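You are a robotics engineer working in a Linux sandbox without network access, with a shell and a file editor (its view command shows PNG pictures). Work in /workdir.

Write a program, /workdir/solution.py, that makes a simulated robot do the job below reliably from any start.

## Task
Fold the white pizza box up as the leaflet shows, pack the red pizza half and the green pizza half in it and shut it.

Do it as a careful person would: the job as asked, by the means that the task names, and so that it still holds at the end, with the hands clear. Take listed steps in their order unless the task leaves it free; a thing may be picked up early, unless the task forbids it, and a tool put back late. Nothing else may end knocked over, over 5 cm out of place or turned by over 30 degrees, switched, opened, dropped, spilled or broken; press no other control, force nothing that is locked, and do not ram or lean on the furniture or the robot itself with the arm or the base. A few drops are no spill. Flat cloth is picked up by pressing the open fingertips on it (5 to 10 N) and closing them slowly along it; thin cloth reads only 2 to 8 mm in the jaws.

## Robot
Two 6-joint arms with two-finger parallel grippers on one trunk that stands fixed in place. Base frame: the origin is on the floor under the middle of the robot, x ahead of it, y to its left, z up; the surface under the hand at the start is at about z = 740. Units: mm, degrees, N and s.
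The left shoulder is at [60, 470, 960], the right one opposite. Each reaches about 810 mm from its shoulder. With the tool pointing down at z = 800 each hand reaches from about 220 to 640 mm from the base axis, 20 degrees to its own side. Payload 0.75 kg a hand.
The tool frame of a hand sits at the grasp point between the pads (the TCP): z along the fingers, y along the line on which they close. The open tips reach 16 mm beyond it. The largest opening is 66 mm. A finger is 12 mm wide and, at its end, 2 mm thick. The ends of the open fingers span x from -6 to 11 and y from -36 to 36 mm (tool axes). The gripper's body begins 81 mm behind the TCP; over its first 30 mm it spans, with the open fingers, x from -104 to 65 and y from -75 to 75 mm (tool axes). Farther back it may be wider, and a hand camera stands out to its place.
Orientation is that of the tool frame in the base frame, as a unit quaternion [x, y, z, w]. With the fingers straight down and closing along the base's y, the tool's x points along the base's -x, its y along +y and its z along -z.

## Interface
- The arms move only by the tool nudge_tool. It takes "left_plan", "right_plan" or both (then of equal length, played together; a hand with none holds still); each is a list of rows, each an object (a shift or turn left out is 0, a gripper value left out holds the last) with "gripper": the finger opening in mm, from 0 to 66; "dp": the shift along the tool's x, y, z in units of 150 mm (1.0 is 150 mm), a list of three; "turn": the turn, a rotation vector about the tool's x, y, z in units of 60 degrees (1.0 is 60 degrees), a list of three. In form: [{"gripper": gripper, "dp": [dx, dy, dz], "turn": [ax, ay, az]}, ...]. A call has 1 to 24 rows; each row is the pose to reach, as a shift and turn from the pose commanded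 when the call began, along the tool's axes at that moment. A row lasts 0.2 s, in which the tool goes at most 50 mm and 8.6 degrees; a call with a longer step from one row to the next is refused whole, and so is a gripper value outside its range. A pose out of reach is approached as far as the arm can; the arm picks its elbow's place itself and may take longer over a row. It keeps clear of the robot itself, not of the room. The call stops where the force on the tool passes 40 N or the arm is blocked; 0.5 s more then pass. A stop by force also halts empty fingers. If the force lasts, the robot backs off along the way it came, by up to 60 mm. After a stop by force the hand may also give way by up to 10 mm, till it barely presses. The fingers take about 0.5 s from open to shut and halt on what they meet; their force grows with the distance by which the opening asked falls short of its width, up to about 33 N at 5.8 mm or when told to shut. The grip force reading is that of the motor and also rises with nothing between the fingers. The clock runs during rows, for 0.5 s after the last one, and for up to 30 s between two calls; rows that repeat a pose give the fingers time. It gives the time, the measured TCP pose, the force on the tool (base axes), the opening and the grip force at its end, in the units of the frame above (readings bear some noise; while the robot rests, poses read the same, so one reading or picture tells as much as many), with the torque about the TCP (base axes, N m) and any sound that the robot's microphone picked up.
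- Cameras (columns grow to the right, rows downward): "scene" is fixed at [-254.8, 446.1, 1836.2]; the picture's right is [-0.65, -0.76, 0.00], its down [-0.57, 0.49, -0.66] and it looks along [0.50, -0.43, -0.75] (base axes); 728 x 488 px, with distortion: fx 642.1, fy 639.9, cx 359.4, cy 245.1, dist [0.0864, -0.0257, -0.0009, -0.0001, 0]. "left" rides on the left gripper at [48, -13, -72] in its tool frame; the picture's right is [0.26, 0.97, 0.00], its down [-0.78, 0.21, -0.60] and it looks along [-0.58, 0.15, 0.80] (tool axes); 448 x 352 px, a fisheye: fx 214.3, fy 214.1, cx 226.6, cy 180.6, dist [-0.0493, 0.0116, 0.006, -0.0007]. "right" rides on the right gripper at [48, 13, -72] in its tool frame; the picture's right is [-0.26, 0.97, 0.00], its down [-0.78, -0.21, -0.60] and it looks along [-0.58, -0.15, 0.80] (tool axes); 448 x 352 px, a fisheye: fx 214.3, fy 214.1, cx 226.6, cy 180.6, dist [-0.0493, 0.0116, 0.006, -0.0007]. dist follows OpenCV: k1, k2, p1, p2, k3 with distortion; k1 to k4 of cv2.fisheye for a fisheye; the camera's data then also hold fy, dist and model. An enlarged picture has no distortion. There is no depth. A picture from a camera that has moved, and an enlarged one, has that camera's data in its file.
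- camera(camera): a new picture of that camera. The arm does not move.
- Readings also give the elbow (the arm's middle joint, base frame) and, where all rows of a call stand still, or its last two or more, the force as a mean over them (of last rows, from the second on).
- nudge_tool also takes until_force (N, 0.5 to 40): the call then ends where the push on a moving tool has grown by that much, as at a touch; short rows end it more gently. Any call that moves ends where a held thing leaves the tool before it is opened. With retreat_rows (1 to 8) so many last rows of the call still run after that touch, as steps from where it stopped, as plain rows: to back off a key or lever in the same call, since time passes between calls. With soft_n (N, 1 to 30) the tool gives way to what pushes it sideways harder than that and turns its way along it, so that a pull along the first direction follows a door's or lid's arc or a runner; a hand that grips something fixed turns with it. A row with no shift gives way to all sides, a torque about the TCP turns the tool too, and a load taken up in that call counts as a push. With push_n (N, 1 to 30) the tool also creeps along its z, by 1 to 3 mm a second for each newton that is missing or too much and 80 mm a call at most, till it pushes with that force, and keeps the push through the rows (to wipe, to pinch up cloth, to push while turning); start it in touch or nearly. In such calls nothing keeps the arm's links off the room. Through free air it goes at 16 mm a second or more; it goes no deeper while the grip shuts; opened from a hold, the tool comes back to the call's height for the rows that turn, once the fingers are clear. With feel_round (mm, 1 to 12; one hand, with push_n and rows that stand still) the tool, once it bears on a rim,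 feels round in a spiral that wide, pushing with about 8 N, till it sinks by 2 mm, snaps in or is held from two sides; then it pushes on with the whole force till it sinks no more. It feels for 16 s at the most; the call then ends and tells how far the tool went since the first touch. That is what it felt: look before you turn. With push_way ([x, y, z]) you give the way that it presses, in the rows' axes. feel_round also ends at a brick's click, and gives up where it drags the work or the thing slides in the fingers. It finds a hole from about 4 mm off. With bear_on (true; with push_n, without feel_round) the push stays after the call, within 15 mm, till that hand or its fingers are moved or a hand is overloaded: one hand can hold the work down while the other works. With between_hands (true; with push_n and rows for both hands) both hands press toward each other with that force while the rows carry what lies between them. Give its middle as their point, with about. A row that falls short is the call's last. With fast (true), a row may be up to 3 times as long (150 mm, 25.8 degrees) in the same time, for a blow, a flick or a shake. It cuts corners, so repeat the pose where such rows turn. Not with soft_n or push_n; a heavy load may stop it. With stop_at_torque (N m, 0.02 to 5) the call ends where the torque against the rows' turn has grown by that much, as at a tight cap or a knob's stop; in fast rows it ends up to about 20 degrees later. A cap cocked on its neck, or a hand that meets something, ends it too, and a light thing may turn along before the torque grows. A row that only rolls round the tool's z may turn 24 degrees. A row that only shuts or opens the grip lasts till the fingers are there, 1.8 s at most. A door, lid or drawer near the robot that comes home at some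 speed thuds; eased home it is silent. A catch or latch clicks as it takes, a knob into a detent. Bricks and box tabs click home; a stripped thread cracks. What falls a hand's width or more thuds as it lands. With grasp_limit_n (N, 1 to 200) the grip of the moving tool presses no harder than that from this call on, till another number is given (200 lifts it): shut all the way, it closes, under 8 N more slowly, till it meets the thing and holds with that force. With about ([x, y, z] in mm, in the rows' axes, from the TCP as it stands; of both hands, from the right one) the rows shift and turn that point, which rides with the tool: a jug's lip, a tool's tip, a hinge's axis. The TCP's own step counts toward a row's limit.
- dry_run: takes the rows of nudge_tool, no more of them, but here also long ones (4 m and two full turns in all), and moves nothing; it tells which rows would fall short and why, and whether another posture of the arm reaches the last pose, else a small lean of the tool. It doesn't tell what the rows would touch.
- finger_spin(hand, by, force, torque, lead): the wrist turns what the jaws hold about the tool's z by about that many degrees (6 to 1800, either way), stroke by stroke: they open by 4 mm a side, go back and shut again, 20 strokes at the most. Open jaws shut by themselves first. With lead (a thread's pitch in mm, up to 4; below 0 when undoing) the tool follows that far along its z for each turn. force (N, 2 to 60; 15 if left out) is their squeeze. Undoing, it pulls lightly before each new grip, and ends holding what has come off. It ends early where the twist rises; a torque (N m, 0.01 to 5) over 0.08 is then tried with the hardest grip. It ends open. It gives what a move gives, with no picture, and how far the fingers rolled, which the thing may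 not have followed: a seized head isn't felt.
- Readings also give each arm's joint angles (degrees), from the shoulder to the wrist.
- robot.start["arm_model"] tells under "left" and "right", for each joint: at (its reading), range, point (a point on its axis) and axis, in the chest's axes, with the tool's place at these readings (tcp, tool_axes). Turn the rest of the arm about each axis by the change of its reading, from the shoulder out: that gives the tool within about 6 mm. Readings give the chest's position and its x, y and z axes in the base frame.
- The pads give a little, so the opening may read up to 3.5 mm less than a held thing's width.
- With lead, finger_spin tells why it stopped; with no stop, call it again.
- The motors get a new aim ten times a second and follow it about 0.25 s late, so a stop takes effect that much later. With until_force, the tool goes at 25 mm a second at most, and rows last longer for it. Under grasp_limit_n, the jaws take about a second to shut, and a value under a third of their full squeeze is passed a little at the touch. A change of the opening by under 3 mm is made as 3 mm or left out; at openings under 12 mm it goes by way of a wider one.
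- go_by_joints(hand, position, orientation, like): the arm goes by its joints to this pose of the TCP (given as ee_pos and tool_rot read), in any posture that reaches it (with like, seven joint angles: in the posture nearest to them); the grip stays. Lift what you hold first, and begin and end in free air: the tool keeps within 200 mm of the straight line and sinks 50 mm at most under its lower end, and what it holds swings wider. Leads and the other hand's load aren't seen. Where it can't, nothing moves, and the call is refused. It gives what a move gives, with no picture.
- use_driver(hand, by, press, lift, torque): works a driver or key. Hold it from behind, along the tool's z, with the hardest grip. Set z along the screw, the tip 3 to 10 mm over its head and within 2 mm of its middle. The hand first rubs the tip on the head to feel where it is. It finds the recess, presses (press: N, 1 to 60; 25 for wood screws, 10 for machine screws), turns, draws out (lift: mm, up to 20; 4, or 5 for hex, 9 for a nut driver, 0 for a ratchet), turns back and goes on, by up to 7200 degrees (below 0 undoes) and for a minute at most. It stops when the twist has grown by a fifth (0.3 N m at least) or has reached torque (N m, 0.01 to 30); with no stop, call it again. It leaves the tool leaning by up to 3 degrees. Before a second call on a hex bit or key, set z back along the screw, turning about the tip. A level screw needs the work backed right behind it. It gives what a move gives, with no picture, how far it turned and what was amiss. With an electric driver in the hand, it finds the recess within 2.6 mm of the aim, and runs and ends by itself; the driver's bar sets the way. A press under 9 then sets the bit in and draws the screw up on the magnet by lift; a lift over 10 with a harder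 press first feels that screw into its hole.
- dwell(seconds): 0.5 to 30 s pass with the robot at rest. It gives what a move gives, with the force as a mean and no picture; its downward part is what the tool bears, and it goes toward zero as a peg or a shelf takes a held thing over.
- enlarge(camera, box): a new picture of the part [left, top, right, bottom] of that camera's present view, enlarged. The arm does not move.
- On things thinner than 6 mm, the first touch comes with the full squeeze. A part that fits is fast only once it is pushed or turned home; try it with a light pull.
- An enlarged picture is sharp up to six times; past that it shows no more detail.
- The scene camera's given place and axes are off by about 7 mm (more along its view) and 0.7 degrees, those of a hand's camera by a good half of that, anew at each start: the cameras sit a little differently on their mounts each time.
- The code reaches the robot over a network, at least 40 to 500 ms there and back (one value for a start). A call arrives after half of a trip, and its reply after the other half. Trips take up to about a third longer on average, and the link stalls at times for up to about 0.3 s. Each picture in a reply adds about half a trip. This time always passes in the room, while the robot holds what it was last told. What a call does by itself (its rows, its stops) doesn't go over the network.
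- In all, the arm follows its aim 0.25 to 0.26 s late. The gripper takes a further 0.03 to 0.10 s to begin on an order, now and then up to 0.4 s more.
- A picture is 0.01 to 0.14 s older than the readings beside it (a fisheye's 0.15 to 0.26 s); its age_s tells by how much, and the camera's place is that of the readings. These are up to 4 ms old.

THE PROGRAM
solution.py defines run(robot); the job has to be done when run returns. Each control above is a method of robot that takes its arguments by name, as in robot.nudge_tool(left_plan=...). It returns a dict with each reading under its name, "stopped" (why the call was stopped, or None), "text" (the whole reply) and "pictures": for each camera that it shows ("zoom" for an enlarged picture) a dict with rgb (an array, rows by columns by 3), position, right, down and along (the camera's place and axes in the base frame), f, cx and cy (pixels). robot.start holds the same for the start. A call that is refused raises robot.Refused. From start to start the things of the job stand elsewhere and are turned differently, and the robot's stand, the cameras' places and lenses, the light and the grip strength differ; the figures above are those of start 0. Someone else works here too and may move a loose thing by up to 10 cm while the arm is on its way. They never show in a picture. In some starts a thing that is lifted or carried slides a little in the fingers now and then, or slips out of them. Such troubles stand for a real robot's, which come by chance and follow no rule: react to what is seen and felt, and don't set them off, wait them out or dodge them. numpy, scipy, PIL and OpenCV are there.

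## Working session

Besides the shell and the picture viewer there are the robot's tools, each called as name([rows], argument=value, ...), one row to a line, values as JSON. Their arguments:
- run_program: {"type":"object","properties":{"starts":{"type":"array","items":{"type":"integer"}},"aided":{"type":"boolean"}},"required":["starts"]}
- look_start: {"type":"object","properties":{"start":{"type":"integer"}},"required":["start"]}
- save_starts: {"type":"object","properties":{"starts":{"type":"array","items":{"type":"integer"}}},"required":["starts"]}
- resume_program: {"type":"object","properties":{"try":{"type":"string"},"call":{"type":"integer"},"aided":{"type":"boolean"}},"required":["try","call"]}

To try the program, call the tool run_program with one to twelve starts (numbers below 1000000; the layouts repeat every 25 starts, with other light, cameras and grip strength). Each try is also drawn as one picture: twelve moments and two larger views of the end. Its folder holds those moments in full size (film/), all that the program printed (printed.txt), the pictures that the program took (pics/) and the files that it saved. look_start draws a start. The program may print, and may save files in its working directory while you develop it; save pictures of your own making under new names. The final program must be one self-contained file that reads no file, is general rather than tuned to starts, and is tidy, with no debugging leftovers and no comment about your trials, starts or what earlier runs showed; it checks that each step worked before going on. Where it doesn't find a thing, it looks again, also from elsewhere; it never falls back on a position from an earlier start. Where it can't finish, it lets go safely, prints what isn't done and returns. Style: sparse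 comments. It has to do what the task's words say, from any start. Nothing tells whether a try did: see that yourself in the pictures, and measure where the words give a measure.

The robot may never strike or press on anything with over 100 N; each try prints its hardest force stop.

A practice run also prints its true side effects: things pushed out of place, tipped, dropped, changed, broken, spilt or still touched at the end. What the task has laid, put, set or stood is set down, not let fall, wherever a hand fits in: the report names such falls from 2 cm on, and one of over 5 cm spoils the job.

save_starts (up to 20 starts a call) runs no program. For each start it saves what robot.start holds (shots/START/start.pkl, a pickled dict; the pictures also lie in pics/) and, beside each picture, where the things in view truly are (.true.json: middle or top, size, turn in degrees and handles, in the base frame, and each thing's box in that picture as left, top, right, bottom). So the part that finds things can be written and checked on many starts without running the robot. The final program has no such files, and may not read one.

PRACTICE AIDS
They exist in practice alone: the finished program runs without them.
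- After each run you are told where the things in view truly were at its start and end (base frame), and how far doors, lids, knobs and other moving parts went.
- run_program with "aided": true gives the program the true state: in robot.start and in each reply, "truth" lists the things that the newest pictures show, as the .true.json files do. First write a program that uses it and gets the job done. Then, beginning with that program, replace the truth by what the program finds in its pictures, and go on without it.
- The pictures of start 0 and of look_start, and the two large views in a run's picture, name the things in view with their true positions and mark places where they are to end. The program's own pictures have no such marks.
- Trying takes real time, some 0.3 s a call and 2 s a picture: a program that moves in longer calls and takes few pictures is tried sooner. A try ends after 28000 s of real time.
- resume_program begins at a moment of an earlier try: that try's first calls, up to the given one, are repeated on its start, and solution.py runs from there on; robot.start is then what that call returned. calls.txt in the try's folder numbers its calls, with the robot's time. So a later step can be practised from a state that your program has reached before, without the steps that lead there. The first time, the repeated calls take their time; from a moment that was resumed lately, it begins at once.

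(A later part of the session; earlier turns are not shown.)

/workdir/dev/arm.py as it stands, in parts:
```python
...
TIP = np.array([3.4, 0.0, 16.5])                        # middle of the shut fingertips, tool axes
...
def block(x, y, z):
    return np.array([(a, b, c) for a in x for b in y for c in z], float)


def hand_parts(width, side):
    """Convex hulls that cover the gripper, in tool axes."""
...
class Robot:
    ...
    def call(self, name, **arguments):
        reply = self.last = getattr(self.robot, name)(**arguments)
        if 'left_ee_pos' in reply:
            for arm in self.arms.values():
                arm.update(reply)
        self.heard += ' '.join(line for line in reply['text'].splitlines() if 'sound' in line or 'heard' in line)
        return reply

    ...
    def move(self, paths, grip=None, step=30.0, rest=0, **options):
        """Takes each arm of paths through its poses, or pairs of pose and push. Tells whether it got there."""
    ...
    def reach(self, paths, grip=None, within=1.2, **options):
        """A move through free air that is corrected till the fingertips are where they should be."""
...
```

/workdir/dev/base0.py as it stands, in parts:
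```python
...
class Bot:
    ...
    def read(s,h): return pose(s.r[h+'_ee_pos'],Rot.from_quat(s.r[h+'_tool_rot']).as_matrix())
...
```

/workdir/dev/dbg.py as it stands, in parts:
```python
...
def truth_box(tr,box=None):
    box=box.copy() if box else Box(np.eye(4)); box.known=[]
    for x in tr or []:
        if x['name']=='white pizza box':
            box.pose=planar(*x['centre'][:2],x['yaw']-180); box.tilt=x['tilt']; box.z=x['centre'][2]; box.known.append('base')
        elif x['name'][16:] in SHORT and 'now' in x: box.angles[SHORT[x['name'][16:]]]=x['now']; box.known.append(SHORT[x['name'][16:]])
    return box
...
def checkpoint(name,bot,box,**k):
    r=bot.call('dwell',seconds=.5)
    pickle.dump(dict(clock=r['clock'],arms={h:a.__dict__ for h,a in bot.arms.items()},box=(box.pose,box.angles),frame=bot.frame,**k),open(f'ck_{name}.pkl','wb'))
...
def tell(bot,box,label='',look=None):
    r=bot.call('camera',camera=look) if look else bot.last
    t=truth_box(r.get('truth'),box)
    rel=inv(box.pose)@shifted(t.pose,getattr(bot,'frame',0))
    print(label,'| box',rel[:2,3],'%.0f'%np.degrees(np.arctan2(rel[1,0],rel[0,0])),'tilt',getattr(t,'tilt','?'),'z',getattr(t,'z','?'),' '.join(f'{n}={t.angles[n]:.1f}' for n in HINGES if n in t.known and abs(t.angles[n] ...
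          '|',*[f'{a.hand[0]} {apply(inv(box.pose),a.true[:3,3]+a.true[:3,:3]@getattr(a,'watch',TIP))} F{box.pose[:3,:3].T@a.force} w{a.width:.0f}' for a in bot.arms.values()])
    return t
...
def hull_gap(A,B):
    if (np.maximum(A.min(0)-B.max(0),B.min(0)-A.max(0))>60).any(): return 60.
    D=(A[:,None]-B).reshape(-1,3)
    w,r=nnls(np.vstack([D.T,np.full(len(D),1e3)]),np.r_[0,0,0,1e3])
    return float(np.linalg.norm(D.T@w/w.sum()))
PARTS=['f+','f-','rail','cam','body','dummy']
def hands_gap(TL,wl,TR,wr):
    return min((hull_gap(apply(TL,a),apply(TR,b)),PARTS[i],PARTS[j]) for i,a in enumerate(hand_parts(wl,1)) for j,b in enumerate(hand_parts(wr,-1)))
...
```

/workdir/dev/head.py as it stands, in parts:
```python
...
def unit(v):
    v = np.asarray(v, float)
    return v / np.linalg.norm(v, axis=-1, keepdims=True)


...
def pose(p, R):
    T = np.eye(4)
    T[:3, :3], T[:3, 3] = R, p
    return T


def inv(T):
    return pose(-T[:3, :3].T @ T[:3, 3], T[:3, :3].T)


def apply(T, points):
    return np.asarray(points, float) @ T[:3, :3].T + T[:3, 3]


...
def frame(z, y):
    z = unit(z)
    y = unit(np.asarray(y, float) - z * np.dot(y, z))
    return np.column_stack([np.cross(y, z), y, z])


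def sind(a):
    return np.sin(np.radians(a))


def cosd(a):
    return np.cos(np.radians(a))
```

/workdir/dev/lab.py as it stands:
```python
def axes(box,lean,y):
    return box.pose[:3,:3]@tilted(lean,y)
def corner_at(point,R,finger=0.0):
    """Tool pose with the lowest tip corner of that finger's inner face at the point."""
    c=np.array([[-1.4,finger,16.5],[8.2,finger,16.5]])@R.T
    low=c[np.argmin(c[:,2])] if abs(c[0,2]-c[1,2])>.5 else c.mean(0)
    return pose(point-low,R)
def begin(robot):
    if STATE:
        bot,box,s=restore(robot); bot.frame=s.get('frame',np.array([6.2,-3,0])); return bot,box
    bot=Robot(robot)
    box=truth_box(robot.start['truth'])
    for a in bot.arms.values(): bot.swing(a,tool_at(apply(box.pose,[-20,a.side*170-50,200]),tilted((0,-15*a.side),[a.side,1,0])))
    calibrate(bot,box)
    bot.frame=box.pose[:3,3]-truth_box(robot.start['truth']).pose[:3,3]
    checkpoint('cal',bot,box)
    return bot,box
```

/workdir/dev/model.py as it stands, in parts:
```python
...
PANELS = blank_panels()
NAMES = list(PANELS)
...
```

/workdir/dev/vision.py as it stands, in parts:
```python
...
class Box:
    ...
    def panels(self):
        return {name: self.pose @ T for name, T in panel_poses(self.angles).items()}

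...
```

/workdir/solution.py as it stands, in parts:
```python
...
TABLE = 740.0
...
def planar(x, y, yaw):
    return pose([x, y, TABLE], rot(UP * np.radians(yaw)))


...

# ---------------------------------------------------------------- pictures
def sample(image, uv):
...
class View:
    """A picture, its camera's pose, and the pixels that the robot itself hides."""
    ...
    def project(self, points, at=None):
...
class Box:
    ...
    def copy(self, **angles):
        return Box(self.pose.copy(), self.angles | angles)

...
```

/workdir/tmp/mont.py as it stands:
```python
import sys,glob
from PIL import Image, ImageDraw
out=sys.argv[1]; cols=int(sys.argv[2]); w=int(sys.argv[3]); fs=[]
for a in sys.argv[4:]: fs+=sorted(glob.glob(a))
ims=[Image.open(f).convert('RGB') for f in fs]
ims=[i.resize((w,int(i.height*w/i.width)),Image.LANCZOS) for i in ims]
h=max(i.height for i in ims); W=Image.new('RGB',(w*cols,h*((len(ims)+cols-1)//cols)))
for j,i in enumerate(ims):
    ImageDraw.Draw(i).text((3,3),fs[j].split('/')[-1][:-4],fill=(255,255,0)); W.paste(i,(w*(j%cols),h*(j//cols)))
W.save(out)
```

resume_program(try="009_start9", call=18, aided=true)

```text
start 9: the program ran to its end; ended at 103 s after 77 calls; force stops 0; side effects: pizza box is still touched; picture: runs/019_start9/film.png
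truly, at the start (base frame, mm): white pizza box middle [383.0, 38.0, 741.0], turned 174.0 degrees; red pizza half middle [574.0, 71.0, 756.0], turned 92.0 degrees; white pizza box inside top [383.0, 36.0, 743.0], turned 174.0 degrees; green pizza half middle [576.0, -19.0, 756.0], turned -88.0 degrees; white pizza box lid middle [364.0, -139.0, 741.0], turned to 0.0 degrees (shut 90.0, open 0.0); white pizza box lid flap middle [355.0, -221.0, 741.0], turned to 0.0 degrees (shut 90.0, open 0.0); white pizza box left lid wing middle [452.0, -152.0, 741.0], turned to 0.0 degrees (shut 90.0, open 0.0); white pizza box right front ear middle [295.0, 142.0, 741.0], turned to -0.0 degrees (shut 90.0, open 0.0); white pizza box right lid wing middle [275.0, -132.0, 741.0], turned to 0.0 degrees (shut 90.0, open 0.0); white pizza box back wall middle [373.0, -53.0, 741.0], turned to -0.0 degrees (shut 90.0, open 0.0); white pizza box front wall middle [393.0, 129.0, 741.0], turned to -0.0 degrees (shut 90.0, open 0.0); white pizza box wall top middle [396.0, 155.0, 741.0], turned to -0.0 degrees (shut 90.0, open 0.0); white pizza box right side middle [284.0, 49.0, 741.0], turned to -0.0 degrees (shut 90.0, open 0.0); white pizza box inner wall middle [399.0, 180.0, 741.0], turned to 0.0 degrees (shut 90.0, open 0.0); white pizza box left back ear middle [471.0, -63.0, 741.0], turned to 0.0 degrees (shut 90.0, open 0.0); white pizza box right back ear middle [275.0, -42.0, 741.0], turned to 0.0 degrees (shut 90.0, open 0.0)
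truly, at the end (base frame, mm): white pizza box middle [383.0, 40.0, 741.0], turned 173.0 degrees; red pizza half middle [574.0, 71.0, 756.0], turned 92.0 degrees; white pizza box inside top [383.0, 38.0, 743.0], turned 173.0 degrees; green pizza half middle [576.0, -19.0, 756.0], turned -88.0 degrees; white pizza box left side middle [482.0, 28.0, 742.0], turned to 0.0 degrees (shut 90.0, open 0.0); white pizza box right side middle [285.0, 52.0, 743.0], turned to 2.6 degrees (shut 90.0, open 0.0); white pizza box left back ear middle [470.0, -62.0, 742.0], turned to 0.0 degrees (shut 90.0, open 0.0); white pizza box right back ear middle [274.0, -39.0, 743.0], turned to 0.0 degrees (shut 90.0, open 0.0); white pizza box back wall middle [372.0, -51.0, 742.0], turned to 0.0 degrees (shut 90.0, open 0.0); white pizza box left front ear middle [493.0, 122.0, 742.0], turned to -0.0 degrees (shut 90.0, open 0.0); white pizza box front wall middle [394.0, 131.0, 742.0], turned to 0.0 degrees (shut 90.0, open 0.0); white pizza box right front ear middle [296.0, 145.0, 743.0], turned to 0.0 degrees (shut 90.0, open 0.0); toy serving board middle [575.0, 26.0, 744.0], turned -88.0 degrees; white pizza box wall top middle [397.0, 157.0, 742.0], turned to -0.0 degrees (shut 90.0, open 0.0); white pizza box inner wall middle [400.0, 182.0, 742.0], turned to -0.0 degrees (shut 90.0, open 0.0); white pizza box left lid wing middle [450.0, -151.0, 742.0], turned to 0.0 degrees (shut 90.0, open 0.0)
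truly, parts that move: white pizza box lid turns from 90 (shut) to 0 (open) degrees: 0 at the start, 0 to 0 on the way, 0 at the end; white pizza box lid flap turns from 90 (shut) to 0 (open) degrees: 0 at the start, 0 to 0 on the way, 0 at the end; white pizza box left lid wing turns from 90 (shut) to 0 (open) degrees: 0 at the start, 0 to 0 on the way, 0 at the end; white pizza box right front ear turns from 90 (shut) to 0 (open) degrees: -0 at the start, -0 to -0 on the way, 0 at the end; white pizza box right lid wing turns from 90 (shut) to 0 (open) degrees: 0 at the start, 0 to 0 on the way, -0 at the end; white pizza box back wall turns from 90 (shut) to 0 (open) degrees: -0 at the start, -0 to -0 on the way, 0 at the end; white pizza box front wall turns from 90 (shut) to 0 (open) degrees: -0 at the start, -0 to -0 on the way, 0 at the end; white pizza box wall top turns from 90 (shut) to 0 (open) degrees: -0 at the start, -0 to -0 on the way, -0 at the end
(15, -3) 10 -124.2,-0.3:0.0 -121.4,-0.4:0.0 -121.0,-0.5:0.0 -121.1,-0.6:0.1 | -121.1,-0.6:0.1[-8. -1. -4.] -121.0,-0.1:0.8[-7. -7. -6.] -121.1,0.5:1.5[-7. -6. -6.] -121.1,2.2:3.7[ -4. -10.  -7.] -121.1,3.9:5.7[ -5. -10.  -7.] -100.8,9.6:0.6[ 2. -0. -5.]
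 | box [0.3 0.7] 0 tilt 0 z 741.0 sideR=0.6 | l [-100.8   12.6    9.6] F[ 1.8 -0.2 -4.6] w66 r [59.4  2.8  4.1] F[ 2.5 -6.9 30.9] w0
(15, -3) 16 -125.4,-0.4:0.6 -122.3,-0.5:0.6 -120.9,-0.4:1.1 -120.9,-0.8:0.6 | -120.9,-0.3:1.3[ -8. -10.  -6.] -121.0,0.8:2.1[-10.  -3.  -6.] -120.8,1.8:3.7[-10.  -6.  -7.] -120.7,2.8:5.1[-10.  -8.  -7.] -120.6,4.5:7.3[-9. -5. -7.] -120.6,7.2:10.0[-10.  -5.  -7.] -120.2,8.4:11.5[-10.  -0.  -6.] -89.7,15.8:0.2[ 3. -1. -5.]
 | box [0.2 1.7] -1 tilt 0 z 741.0  | l [-89.7  16.6  15.8] F[ 2.7 -0.5 -5.3] w66 r [59.6  3.1  4.2] F[ 3.4 -9.9 33.9] w0
(8, -3) 20 -125.5,-0.6:0.2 -122.3,-0.7:0.2 -120.7,-0.8:0.3 -120.8,-0.9:0.3 | -120.7,0.6:2.0[-10.  -4.  -7.] -120.6,1.1:2.6[-10.  -6.  -7.] -120.5,2.3:4.4[-10.  -6.  -7.] -120.5,4.1:6.9[-12.  -2.  -6.] -120.5,5.6:8.3[-11.  -4.  -7.] -120.2,7.2:10.5[-13.  -0.  -7.] -119.9,8.8:12.9[-12.  -2.  -7.] -119.6,10.6:15.0[-13.  -2.  -8.] -119.2,11.9:16.6[-12.  -4.  -7.] -119.1,12.1:16.9[-12.  -4.  -7.] -119.1,12.2:17.1[-11.  -3.  -7.]
 | box [1.1 1.8] -1 tilt 0 z 741.0 sideR=17.1 | l [-119.1    1.9   12.2] F[-10.9  -4.2  -7.2] w66 r [59.4  3.5  4.6] F[ 8.  -3.3 28.5] w0
(30, -5) 16 -120.5,12.8:2.6 -108.1,12.7:2.6 -94.0,15.6:2.6 -91.6,22.3:2.6 | -92.0,23.0:2.6[ 0.  0. -0.] -92.9,22.8:2.6[ 0. -1. -1.] -92.9,22.8:2.6[ 2. -3. -2.] -94.2,21.3:2.6[ 3. -6. -4.] -94.4,21.1:2.6[ 3. -5. -4.] -96.5,20.6:2.6[ 3. -6. -4.] -96.1,23.5:2.6[ 3. -6. -4.] -96.5,24.4:2.6[ 1. -4. -6.] -97.9,24.1:2.6[-1. -0. -5.] -96.9,35.0:2.6[-0.  0. -6.] -97.2,35.0:2.6[-2.  3. -1.]
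 | box [0.  2.7] -1 tilt 0 z 741.0 sideR=2.6 | l [-97.2  12.   35. ] F[-2.1  2.7 -0.7] w66 r [59.   3.9  4.4] F[11.8  4.2 29.6] w0
```

```bash
cd /workdir && cat > dev/e6.py <<'E'
def run(robot):
    bot,box=begin(robot); L,R=bot.left,bot.right
    P=lambda *p:apply(box.pose,p); V=lambda *p:box.pose[:3,:3]@p
    RR=axes(box,(0,30),[-.6,1,0]); L.watch=np.array([3.4,-33,16.5])
    RL=axes(box,(10,-8),[1,0,0]); Y=12; C=lambda x,z:corner_at(P(x,Y,z),RL,-33)
    bot.reach({R:corner_at(P(62,-10,12),RR),L:C(-124,12)},grip={R:0})
    H=corner_at(P(62,-10,3),RR)
    bot.move({R:[H,(H,V(0,0,-22))]},step=5)
    bot.call('camera',camera='scene'); out=[]
    def brief(s=''):
        t=truth_box(bot.last['truth'],box); p=apply(inv(box.pose)@L.true,L.watch)
        out.append(f"{s}{p[0]:.1f},{p[2]:.1f}:{t.angles['sideR']:.1f}{L.force.round()}"); return t.angles['sideR']
    f=20
    bot.move({L:[C(-124,0),(C(-124,0),V(0,0,-6))]},step=5); brief()
    bot.move({L:(C(-119,0),V(7,0,-7))},step=4); brief()
    bot.move({L:(C(-120,0),V(f,0,-7)),R:(H,V(-10,0,-22))},step=4); brief()
    for z in (0,5,10,14,18,22):
        bot.move({L:(C(-120+z/6,z),V(f,0,0))},step=4); t=brief()
        if t<1 and z>5: print(*out); return
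    bot.move({L:[C(-120,17),C(-130,15),C(-130,2)],R:(H,V(0,0,-22))}); brief('\nfree ')
    checkpoint('set',bot,box)
    for path in ([(-113,2)],[(-110,10)],[(-103,18)],[(-95,22)],[(-125,15),(-130,8)],[(-110,10),(-95,22),(-85,26)],[(-125,15)],[(-76,26)],[(-115,22)],[(-68,26)],[(-105,26)],[(-60,26)],[(-100,26)]):
        bot.move({L:[C(*p) for p in path]},step=6); brief('\n%s '%(path[-1],))
    print(*out); tell(bot,box); checkpoint('up',bot,box)
E
./mk @009/cal dbg lab e6
```

```text
009_start9 [['18', '25.0', 's', 'dwell']]
```

resume_program(try="009_start9", call=18, aided=true)

```text
start 9: the program ran to its end; ended at 72 s after 31 calls; force stops 0; side effects: pizza box is still touched; picture: runs/020_start9/film.png
truly, at the start (base frame, mm): white pizza box middle [383.0, 38.0, 741.0], turned 174.0 degrees; red pizza half middle [574.0, 71.0, 756.0], turned 92.0 degrees; white pizza box inside top [383.0, 36.0, 743.0], turned 174.0 degrees; green pizza half middle [576.0, -19.0, 756.0], turned -88.0 degrees; white pizza box lid middle [364.0, -139.0, 741.0], turned to 0.0 degrees (shut 90.0, open 0.0); white pizza box lid flap middle [355.0, -221.0, 741.0], turned to 0.0 degrees (shut 90.0, open 0.0); white pizza box left lid wing middle [452.0, -152.0, 741.0], turned to 0.0 degrees (shut 90.0, open 0.0); white pizza box right front ear middle [295.0, 142.0, 741.0], turned to -0.0 degrees (shut 90.0, open 0.0); white pizza box right lid wing middle [275.0, -132.0, 741.0], turned to 0.0 degrees (shut 90.0, open 0.0); white pizza box back wall middle [373.0, -53.0, 741.0], turned to -0.0 degrees (shut 90.0, open 0.0); white pizza box front wall middle [393.0, 129.0, 741.0], turned to -0.0 degrees (shut 90.0, open 0.0); white pizza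 box wall top middle [396.0, 155.0, 741.0], turned to -0.0 degrees (shut 90.0, open 0.0); white pizza box right side middle [284.0, 49.0, 741.0], turned to -0.0 degrees (shut 90.0, open 0.0); white pizza box inner wall middle [399.0, 180.0, 741.0], turned to 0.0 degrees (shut 90.0, open 0.0); white pizza box left back ear middle [471.0, -63.0, 741.0], turned to 0.0 degrees (shut 90.0, open 0.0); white pizza box right back ear middle [275.0, -42.0, 741.0], turned to 0.0 degrees (shut 90.0, open 0.0)
truly, at the end (base frame, mm): white pizza box middle [391.0, 34.0, 741.0], turned 175.0 degrees; red pizza half middle [576.0, 71.0, 756.0], turned 91.0 degrees; white pizza box inside top [390.0, 32.0, 743.0], turned 175.0 degrees; green pizza half middle [577.0, -19.0, 756.0], turned -89.0 degrees; white pizza box left side middle [489.0, 25.0, 742.0], turned to 0.4 degrees (shut 90.0, open 0.0); white pizza box right side middle [292.0, 42.0, 746.0], turned to 10.4 degrees (shut 90.0, open 0.0); white pizza box left back ear middle [481.0, -66.0, 742.0], turned to 0.0 degrees (shut 90.0, open 0.0); white pizza box right front ear middle [300.0, 136.0, 746.0], turned to 0.0 degrees (shut 90.0, open 0.0); white pizza box back wall middle [383.0, -58.0, 741.0], turned to 0.0 degrees (shut 90.0, open 0.0); white pizza box right back ear middle [285.0, -49.0, 746.0], turned to 0.0 degrees (shut 90.0, open 0.0); white pizza box left front ear middle [497.0, 119.0, 742.0], turned to 0.4 degrees (shut 90.0, open 0.0); white pizza box front wall middle [398.0, 125.0, 742.0], turned to 0.0 degrees (shut 90.0, open 0.0); toy serving board middle [576.0, 26.0, 744.0], turned -89.0 degrees; white pizza box wall top middle [401.0, 151.0, 742.0], turned to -0.0 degrees (shut 90.0, open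 0.0); white pizza box inner wall middle [403.0, 176.0, 742.0], turned to -0.0 degrees (shut 90.0, open 0.0); white pizza box left lid wing middle [464.0, -154.0, 742.0], turned to 0.0 degrees (shut 90.0, open 0.0)
truly, parts that move: white pizza box lid turns from 90 (shut) to 0 (open) degrees: 0 at the start, 0 to 0 on the way, 0 at the end; white pizza box lid flap turns from 90 (shut) to 0 (open) degrees: 0 at the start, 0 to 0 on the way, 0 at the end; white pizza box left lid wing turns from 90 (shut) to 0 (open) degrees: 0 at the start, 0 to 0 on the way, 0 at the end; white pizza box right front ear turns from 90 (shut) to 0 (open) degrees: -0 at the start, -0 to -0 on the way, 0 at the end; white pizza box right lid wing turns from 90 (shut) to 0 (open) degrees: 0 at the start, 0 to 0 on the way, 0 at the end; white pizza box back wall turns from 90 (shut) to 0 (open) degrees: -0 at the start, -0 to -0 on the way, 0 at the end; white pizza box front wall turns from 90 (shut) to 0 (open) degrees: -0 at the start, -0 to 0.1 on the way, 0 at the end; white pizza box wall top turns from 90 (shut) to 0 (open) degrees: -0 at the start, -0 to -0 on the way, -0 at the end
  !! hands close (3.9821116923801e-14, 'f+', 'rail')
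  !! hands close (8.560705060513285e-14, 'f+', 'rail')
-126.9,-0.2:-0.0[-4.  6. 15.] -124.3,-0.1:-0.0[-12.   8.  15.] -120.2,0.1:0.0[-14.  -1.   0.] -120.1,-0.1:-0.0[-14.  -0.  -5.] -119.1,4.1:2.5[-13.  -0.  -5.] -118.5,7.7:7.1[-15.  -2.  -6.] -117.4,11.9:12.4[-14.   1.  -6.] -115.9,17.2:19.8[-13.   1.  -6.] -112.9,22.8:27.7[-12.   1.  -3.] 
free -130.7,2.7:9.8[ 2. -1.  2.] 
(-113, 2) -118.3,-0.1:9.6[-7. 10.  4.] 
(-110, 10) -117.6,4.1:15.1[-2.  0. -6.] 
(-103, 18) -115.9,8.8:21.4[-5.  2. -6.] 
(-95, 22) -114.2,12.2:25.9[-10.   6.  -2.] 
(-130, 8) -131.0,6.7:10.7[ 2. -1.  4.] 
(-85, 26) -109.1,20.2:27.6[-15.  11.   3.] 
(-125, 15) -126.6,11.6:10.4[ 4. -8. -4.] 
(-76, 26) -76.2,25.9:10.4[-6.  6.  2.] 
(-115, 22) -116.3,20.2:10.4[ 5. -8. -4.] 
(-68, 26) -67.6,25.7:10.4[-5.  7.  2.] 
(-105, 26) -105.3,23.5:10.4[ 6. -8. -4.] 
(-60, 26) -60.7,25.5:10.4[-6.  7.  1.] 
(-100, 26) -100.0,22.9:10.4[ 6. -9. -4.]
 | box [ 8.7 -2.4] 1 tilt 0 z 741.0 sideL=0.4 sideR=10.4 fearL=0.4 | l [-100.     7.7   22.9] F[ 6.4 -7.9 -4.3] w66 r [73.8 -8.8  4. ] F[ 5.5  6.1 18. ] w0
```

```bash
cd /workdir
cat > tmp/tops.py <<'E'
import sys,pickle,json,glob
exec(open('/workdir/solution.py').read().split('def run(')[0])
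tiles=[]
for s in range(25):
    d=pickle.load(open(f'/workdir/shots/{s}/start.pkl','rb')); v=View(d['pictures']['scene'])
    k=3.0; xs=np.arange(760,100,-k); ys=np.arange(520,-620,-k)
    g=np.stack(np.broadcast_arrays(xs[:,None],ys[None],TABLE),-1); uv=v.project(g).astype(np.float32)
    im=cv2.remap(v.rgb,uv[...,0],uv[...,1],cv2.INTER_LINEAR).astype(np.uint8)[...,::-1].copy()
    px=lambda x,y:(int((520-y)/k),int((760-x)/k))
    for x in (200,300,400,500): cv2.line(im,px(x,520),px(x,490),(0,255,255),1)
    for y in range(-400,401,200): cv2.line(im,px(100,y),px(130,y),(0,255,255),1)
    T=planar(340,20,0)
    cv2.polylines(im,[np.array([px(*apply(T,[x,y,0])[:2]) for x,y in [(121,167),(-121,167),(-121,-279),(121,-279)]])],True,(0,255,0),1)
    cv2.putText(im,str(s),(4,14),0,.5,(255,255,255),1); tiles.append(im)
cv2.imwrite('/workdir/tmp/a.png',np.vstack([np.hstack(tiles[i*5:i*5+5]) for i in range(5)]))
E
python3 tmp/tops.py
```

```text
(no output)
```

View /workdir/tmp/a.png

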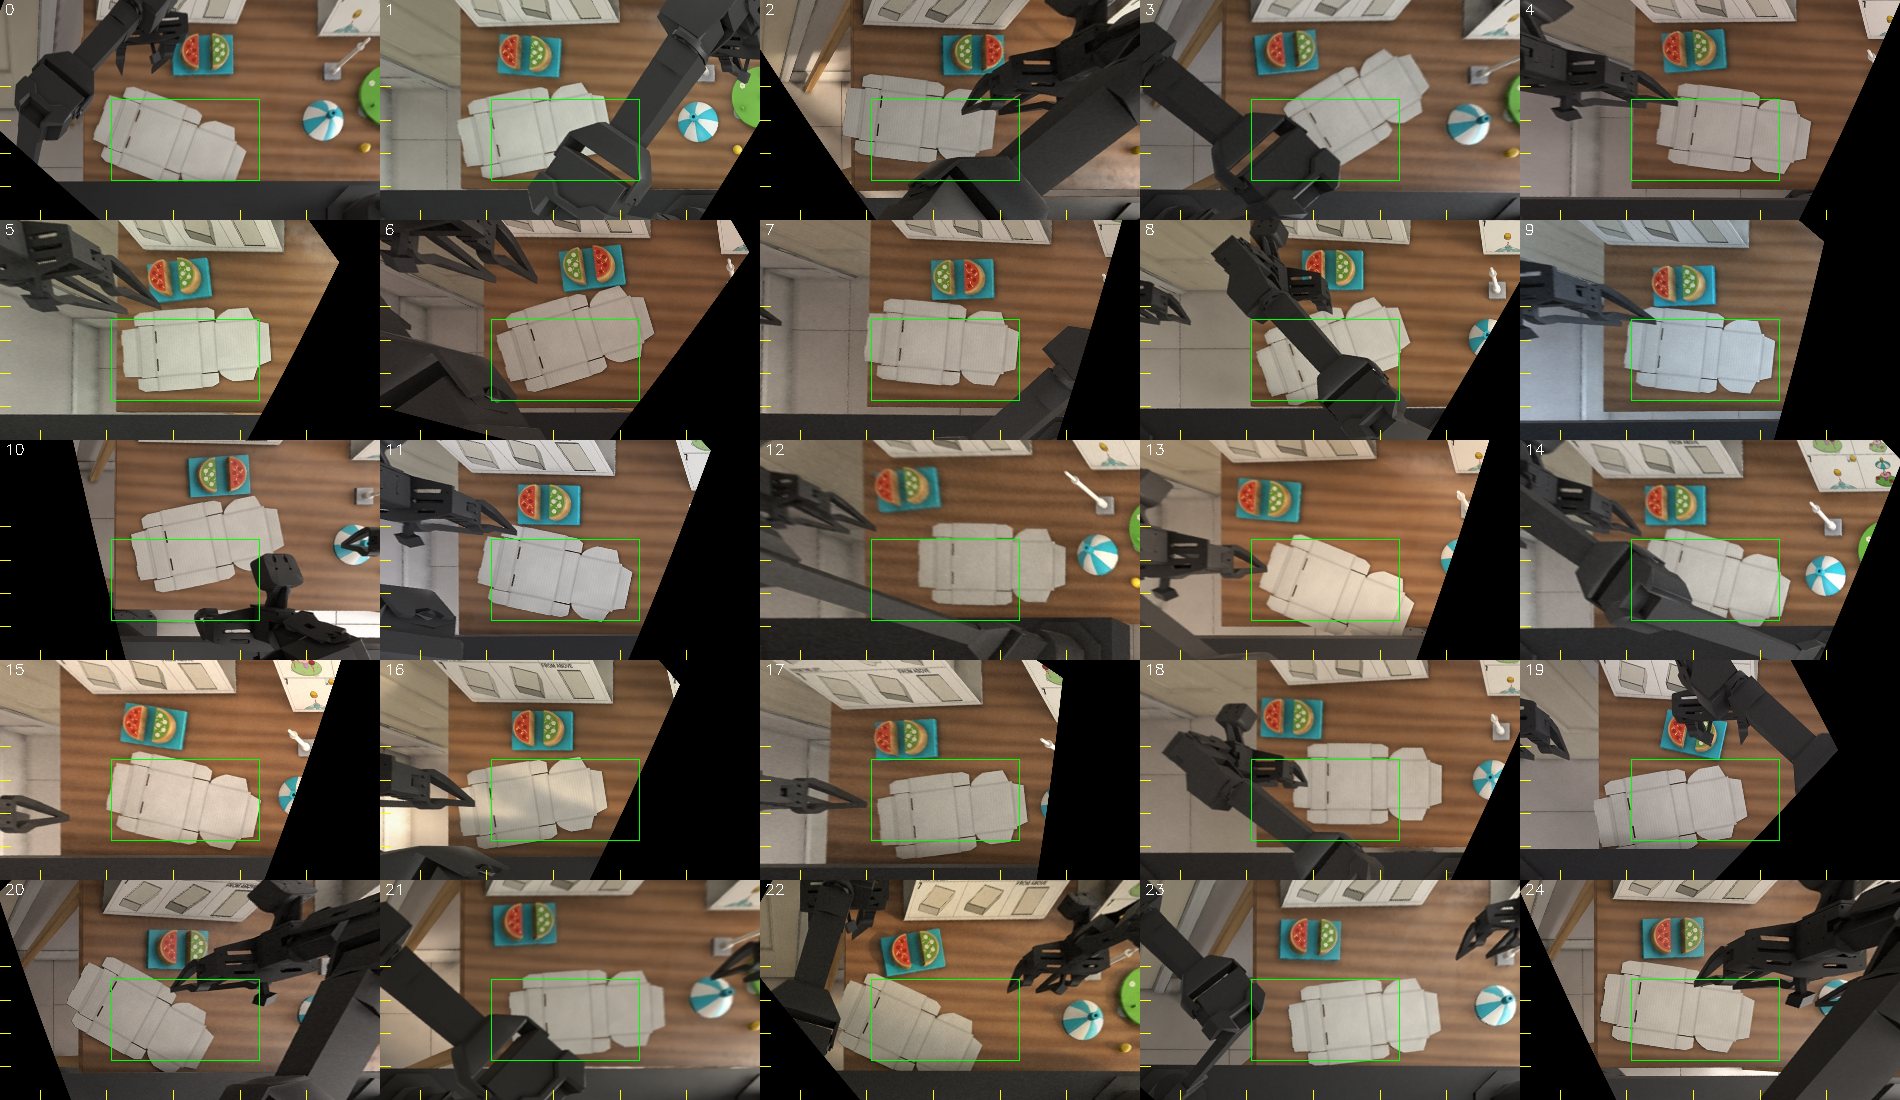

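```bash
cd /workdir && cat > tmp/plat.py <<'E'
import pickle,numpy as np
xa={0:217,1:190,3:190,4:169,5:178,7:196,9:157,13:175,15:172,19:193,21:199,23:202}
A=[];b=[]
for s,x in xa.items():
    p=pickle.load(open(f'shots/{s}/start.pkl','rb'))['pictures']['scene']['position']; k=(x-p[0])/(p[2]-740)
    print(s,np.round(p),round(k,2)); A.append([1,k]); b.append(x)
c=np.linalg.lstsq(np.array(A),np.array(b,float),rcond=None); print(c[0],np.array(A)@c[0]-b)
E
python3 tmp/plat.py; python3 tmp/mont.py tmp/a.png 3 620 shots/10/pics/000_scene.png shots/4/pics/000_scene.png shots/19/pics/000_scene.png shots/24/pics/000_scene.png shots/13/pics/000_scene.png runs/020_start9/film/06*.png
```

```text
0 [-255.  446. 1836.] 0.43
1 [  31. -763. 1610.] 0.18
3 [  -7.  786. 1632.] 0.22
4 [ 239. -726. 1376.] -0.11
5 [ 105. -695. 1310.] 0.13
7 [ 201. -853. 1639.] -0.01
9 [ 229. -714. 1307.] -0.13
13 [ 271. -646. 1496.] -0.13
15 [ 252. -654. 1434.] -0.11
19 [  23. -269. 1579.] 0.2
21 [  47.  798. 1633.] 0.17
23 [-283.  783. 1912.] 0.41
[178.98157058  71.32381774] [ -7.32094975   1.99129743   4.73441378   2.17754965  10.15356328
 -17.40700704  12.91978325  -5.10132237  -1.20700371   0.45035935
  -7.87548554   6.48480167]
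```

View /workdir/tmp/a.png

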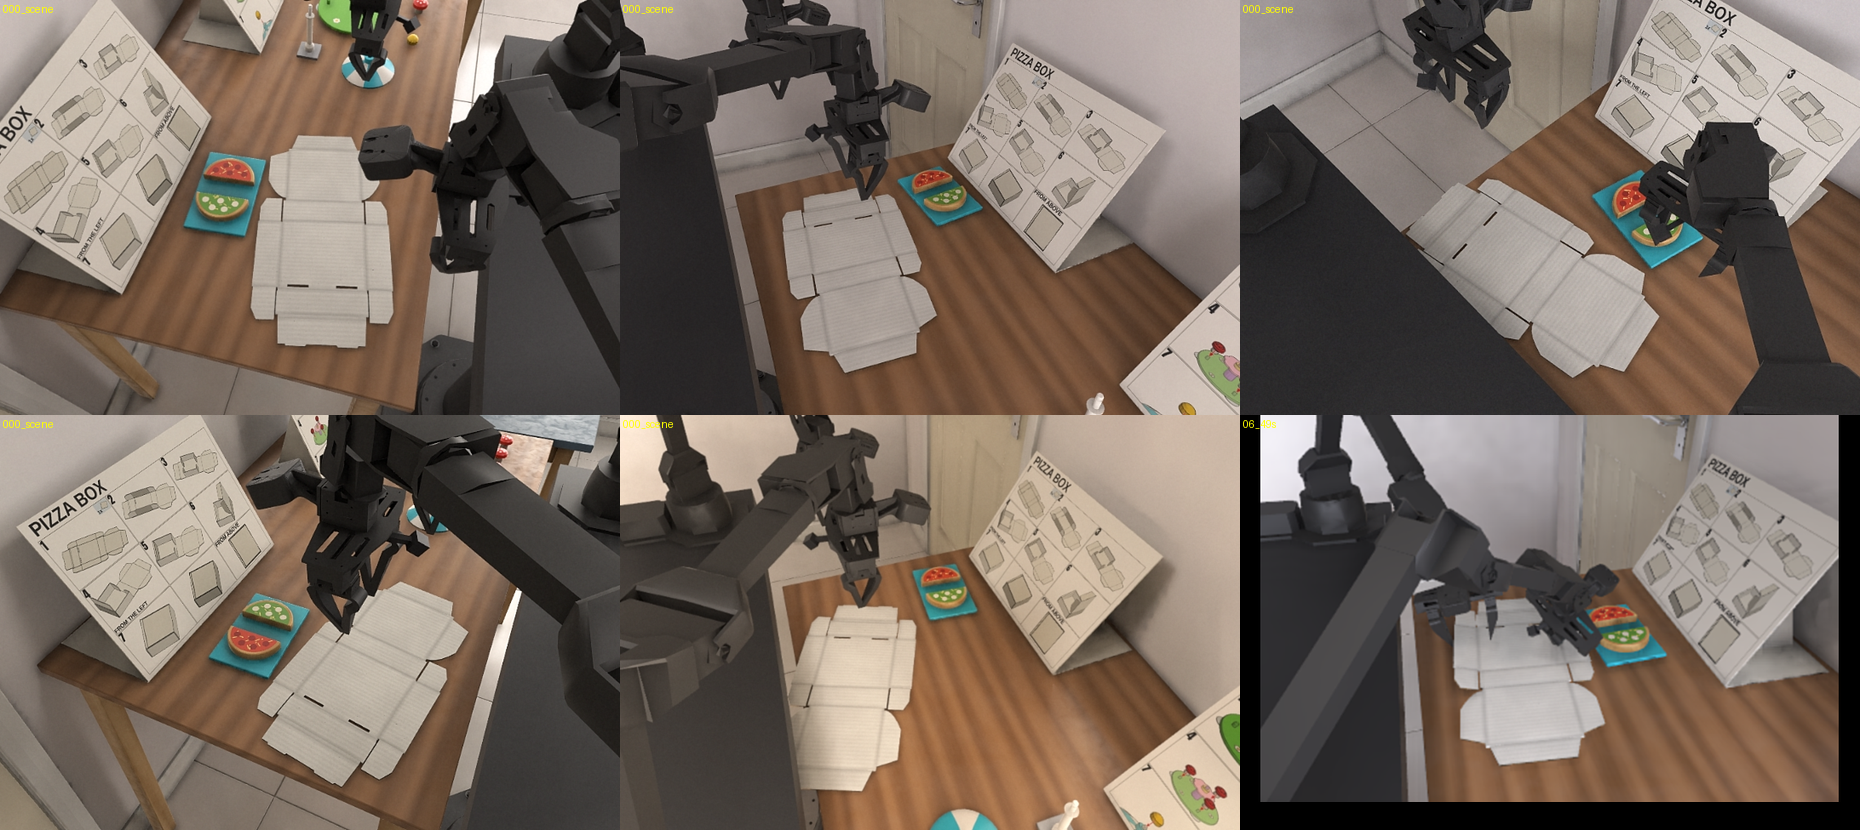

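```bash
cd /workdir && cat >> dev/dbg.py <<'E'
PLATFORM=block((-200,182),(-700,700),(790,835))
def slabs(box):
    P=box.panels()
    return {n:apply(P[n],[(x,y,z) for x,y in PANELS[n][3] for z in (-1.5,1.5)]) for n in NAMES}
def surround(T,w,side,box=None,fingers=False):
    """Smallest gap of the hand's body to platform, table and (if given) box panels."""
    out=[]
    for i,h in enumerate(hand_parts(w,side)):
        h=apply(T,h); out.append((hull_gap(h,PLATFORM),PARTS[i],'platform'))
        if i>1: out.append((h[:,2].min()-TABLE,PARTS[i],'table'))
        if box and (i>1 or fingers): out+=[(hull_gap(h,s),PARTS[i],n) for n,s in slabs(box).items()]
    return min(out)
E
cat >> dev/lab.py <<'E'
ENDS=block((-1.4,8.2),(-2,2),[16.5]); LEAD=np.array([8.2,0,16.5])
def facing(box,lean,x):
    z=unit([np.tan(np.radians(lean[0])),np.tan(np.radians(lean[1])),-1])
    return box.pose[:3,:3]@frame(z,np.cross(z,[*x,0]))
def tip_at(point,R,at=TIP):
    """Tool pose with that point of the shut tips over the point, their lowest corner at its height."""
    p=point-R@at; p[2]=point[2]-(ENDS@R[2]).min()
    return pose(p,R)
def tip_of(arm,box,at=TIP):
    T=arm.true; p=apply(T,at); p[2]=apply(T,ENDS)[:,2].min()
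    return apply(inv(box.pose),p)
E
cat > dev/e8.py <<'E'
def run(robot):
    bot,box=begin(robot); L,R=bot.left,bot.right
    P=lambda *p:apply(box.pose,p); V=lambda *p:box.pose[:3,:3]@p
    RR=facing(box,(-8,28),(0,-1)); RL=facing(box,(4,-10),(1,0)); Y=8
    C=lambda x,z,y=Y:tip_at(P(x,y,z),RL,LEAD)
    bot.reach({R:tip_at(P(25,0,12),RR),L:C(-125,12)},grip={R:0,L:0})
    H=tip_at(P(25,0,3),RR)
    print(hands_gap(C(-60,30),0,H,0),hands_gap(C(-100,30),0,H,0),surround(C(-125,0),0,1))
    bot.move({R:[H,(H,V(0,0,-22))]},step=5)
    bot.call('camera',camera='scene'); out=[]
    def brief(s=''):
        t=truth_box(bot.last['truth'],box); p=tip_of(L,box,LEAD)
        out.append(f"{s}{p[0]:.1f},{p[2]:.1f}:{t.angles['sideR']:.1f}{L.force.round()}"); return t.angles['sideR']
    f=20
    bot.move({L:[C(-125,0),(C(-125,0),V(0,0,-6))]},step=5); brief()
    bot.move({L:(C(-119,0),V(7,0,-7))},step=4); brief()
    bot.move({L:(C(-120,0),V(f,0,-7)),R:(H,V(-10,0,-22))},step=4); brief()
    for z in (0,5,10,14,18,22):
        bot.move({L:(C(-120+z/6,z),V(f,0,0))},step=4); t=brief()
        if t<1 and z>8: print(*out); return
    bot.move({L:[C(-120,17),C(-130,15),C(-128,2)],R:(H,V(0,0,-22))}); brief('\nfree ')
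    checkpoint('set',bot,box)
    for a,f in ((10,8),(20,10),(30,10),(45,6),(60,4),(75,4),(90,4)):
        bot.move({L:(C(-76.5-45*cosd(a)-1.5*sind(a)-1,1.5+45*sind(a)-7-a/12),V(f,0,0))},step=6); brief('\n%s '%a)
    bot.move({L:C(-105,25)}); brief('\nback ')
    for x in (-70,-64,-58):
        bot.move({L:(C(x,30),V(4,0,0))},step=6); brief('\n%s '%x)
        bot.move({L:C(-100,30)}); brief('back ')
    print(*out); tell(bot,box); checkpoint('up',bot,box)
E
./mk @009/cal dbg lab e8
```

```text
009_start9 [['18', '25.0', 's', 'dwell']]
```

resume_program(try="009_start9", call=18, aided=true)

```text
start 9: the program ran to its end; ended at 41 s after 11 calls; force stops 0; side effects: pizza box is still touched; picture: runs/021_start9/film.png
truly, at the start (base frame, mm): white pizza box middle [383.0, 38.0, 741.0], turned 174.0 degrees; red pizza half middle [574.0, 71.0, 756.0], turned 92.0 degrees; white pizza box inside top [383.0, 36.0, 743.0], turned 174.0 degrees; green pizza half middle [576.0, -19.0, 756.0], turned -88.0 degrees; white pizza box lid middle [364.0, -139.0, 741.0], turned to 0.0 degrees (shut 90.0, open 0.0); white pizza box lid flap middle [355.0, -221.0, 741.0], turned to 0.0 degrees (shut 90.0, open 0.0); white pizza box left lid wing middle [452.0, -152.0, 741.0], turned to 0.0 degrees (shut 90.0, open 0.0); white pizza box right front ear middle [295.0, 142.0, 741.0], turned to -0.0 degrees (shut 90.0, open 0.0); white pizza box right lid wing middle [275.0, -132.0, 741.0], turned to 0.0 degrees (shut 90.0, open 0.0); white pizza box back wall middle [373.0, -53.0, 741.0], turned to -0.0 degrees (shut 90.0, open 0.0); white pizza box front wall middle [393.0, 129.0, 741.0], turned to -0.0 degrees (shut 90.0, open 0.0);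 white pizza box wall top middle [396.0, 155.0, 741.0], turned to -0.0 degrees (shut 90.0, open 0.0); white pizza box right side middle [284.0, 49.0, 741.0], turned to -0.0 degrees (shut 90.0, open 0.0); white pizza box inner wall middle [399.0, 180.0, 741.0], turned to 0.0 degrees (shut 90.0, open 0.0); white pizza box left back ear middle [471.0, -63.0, 741.0], turned to 0.0 degrees (shut 90.0, open 0.0); white pizza box right back ear middle [275.0, -42.0, 741.0], turned to 0.0 degrees (shut 90.0, open 0.0)
truly, at the end (base frame, mm): white pizza box middle [383.0, 38.0, 741.0], turned 174.0 degrees; red pizza half middle [574.0, 71.0, 756.0], turned 92.0 degrees; white pizza box inside top [383.0, 36.0, 743.0], turned 174.0 degrees; green pizza half middle [576.0, -19.0, 756.0], turned -88.0 degrees; white pizza box right side middle [285.0, 49.0, 742.0], turned to 0.6 degrees (shut 90.0, open 0.0); white pizza box right front ear middle [295.0, 143.0, 742.0], turned to 0.0 degrees (shut 90.0, open 0.0); white pizza box left side middle [482.0, 27.0, 741.0], turned to 0.0 degrees (shut 90.0, open 0.0); white pizza box back wall middle [373.0, -53.0, 741.0], turned to 0.0 degrees (shut 90.0, open 0.0); white pizza box front wall middle [394.0, 129.0, 741.0], turned to -0.0 degrees (shut 90.0, open 0.0); white pizza box left back ear middle [472.0, -63.0, 741.0], turned to 0.0 degrees (shut 90.0, open 0.0); white pizza box right back ear middle [275.0, -41.0, 742.0], turned to 0.0 degrees (shut 90.0, open 0.0); white pizza box left front ear middle [492.0, 121.0, 742.0], turned to -0.0 degrees (shut 90.0, open 0.0); white pizza box wall top middle [396.0, 155.0, 742.0], turned to -0.0 degrees (shut 90.0, open 0.0); white pizza box inner wall middle [399.0, 180.0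, 742.0], turned to -0.0 degrees (shut 90.0, open 0.0); toy serving board middle [575.0, 26.0, 744.0], turned -88.0 degrees; white pizza box lid middle [364.0, -139.0, 742.0], turned to -0.0 degrees (shut 90.0, open 0.0)
truly, parts that move: white pizza box lid turns from 90 (shut) to 0 (open) degrees: 0 at the start, 0 to 0 on the way, -0 at the end; white pizza box lid flap turns from 90 (shut) to 0 (open) degrees: 0 at the start, 0 to 0 on the way, 0 at the end; white pizza box left lid wing turns from 90 (shut) to 0 (open) degrees: 0 at the start, 0 to 0 on the way, 0 at the end; white pizza box right front ear turns from 90 (shut) to 0 (open) degrees: -0 at the start, -0 to -0 on the way, 0 at the end; white pizza box right lid wing turns from 90 (shut) to 0 (open) degrees: 0 at the start, 0 to 0 on the way, 0 at the end; white pizza box back wall turns from 90 (shut) to 0 (open) degrees: -0 at the start, -0 to -0 on the way, 0 at the end; white pizza box front wall turns from 90 (shut) to 0 (open) degrees: -0 at the start, -0 to -0 on the way, -0 at the end; white pizza box wall top turns from 90 (shut) to 0 (open) degrees: -0 at the start, -0 to -0 on the way, -0 at the end
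(17.101037341523078, 'f+', 'rail') (46.79843096412603, 'cam', 'rail') (9.141331124242242, 'dummy', 'platform')
-124.5,-1.2:0.0[-1.  2. 11.] -122.5,-1.0:0.0[-11.   8.  13.] -122.0,-1.0:0.0[-17.   5.   0.] -122.0,-1.0:0.2[-15.  -0.  -5.] -121.7,2.3:4.1[-14.  -2.  -6.] -79.0,16.3:0.6[ 0.  1. -5.]
```

```bash
cd /workdir && cat > dev/e9.py <<'E'
def run(robot):
    bot,box=begin(robot); L,R=bot.left,bot.right
    P=lambda *p:apply(box.pose,p); V=lambda *p:box.pose[:3,:3]@p
    RR=facing(box,(-12,28),(0,-1)); Y=8; L.watch=np.array([3.4,-33,16.5])
    bot.reach({R:tip_at(P(45,0,12),RR),L:corner_at(P(-125,Y,25),axes(box,(5,-5),[1,0,0]),-33)},grip={R:0})
    H=tip_at(P(45,0,3),RR)
    bot.move({R:[H,(H,V(0,0,-22))]},step=5)
    bot.call('camera',camera='scene')
    def now():
        t=truth_box(bot.last['truth'],box); return t.angles['sideR'],apply(inv(box.pose)@L.true,L.watch)
    for lean,f in (((5,0),9),((10,0),9),((20,0),9),((5,-12),9),((5,-25),9),((12,-25),9),((5,0),5)):
        RL=axes(box,lean,[1,0,0]); C=lambda x,z:corner_at(P(x,Y,z),RL,-33); out=[]
        bot.reach({L:C(-125,12)})
        bot.move({L:[C(-125,0),(C(-125,0),V(0,0,-6))]},step=5); out.append('z0 %.1f'%now()[1][2])
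        bot.move({L:[(C(-119,0),V(7,0,-7)),(C(-120,0),V(f,0,-6))],R:[(H,V(-5,0,-22))]},step=4); a,p0=now(); out.append('%.1f,%.1f:%.1f'%(p0[0],p0[2],a))
        for z in (0,3,6,9,12,16,20):
            bot.move({L:(C(-120+z/6,z),V(f,0,1))},step=4); a,p=now(); out.append('%.1f,%.1f:%.1f'%(p[0],p[2],a))
            if p[0]>p0[0]+8: break
            F=L.force
        print(lean,f,*out,'Ft %.1f'%(F@[.9,.44,0]))
        bot.move({L:[C(-128,p[2]+3),C(-128,25),C(-112,25),C(-112,3),(C(-112,3),V(0,0,-8)),C(-112,25)],R:(H,V(0,0,-22))},step=12)
    tell(bot,box)
E
./mk @009/cal dbg lab e9
```

```text
009_start9 [['18', '25.0', 's', 'dwell']]
```

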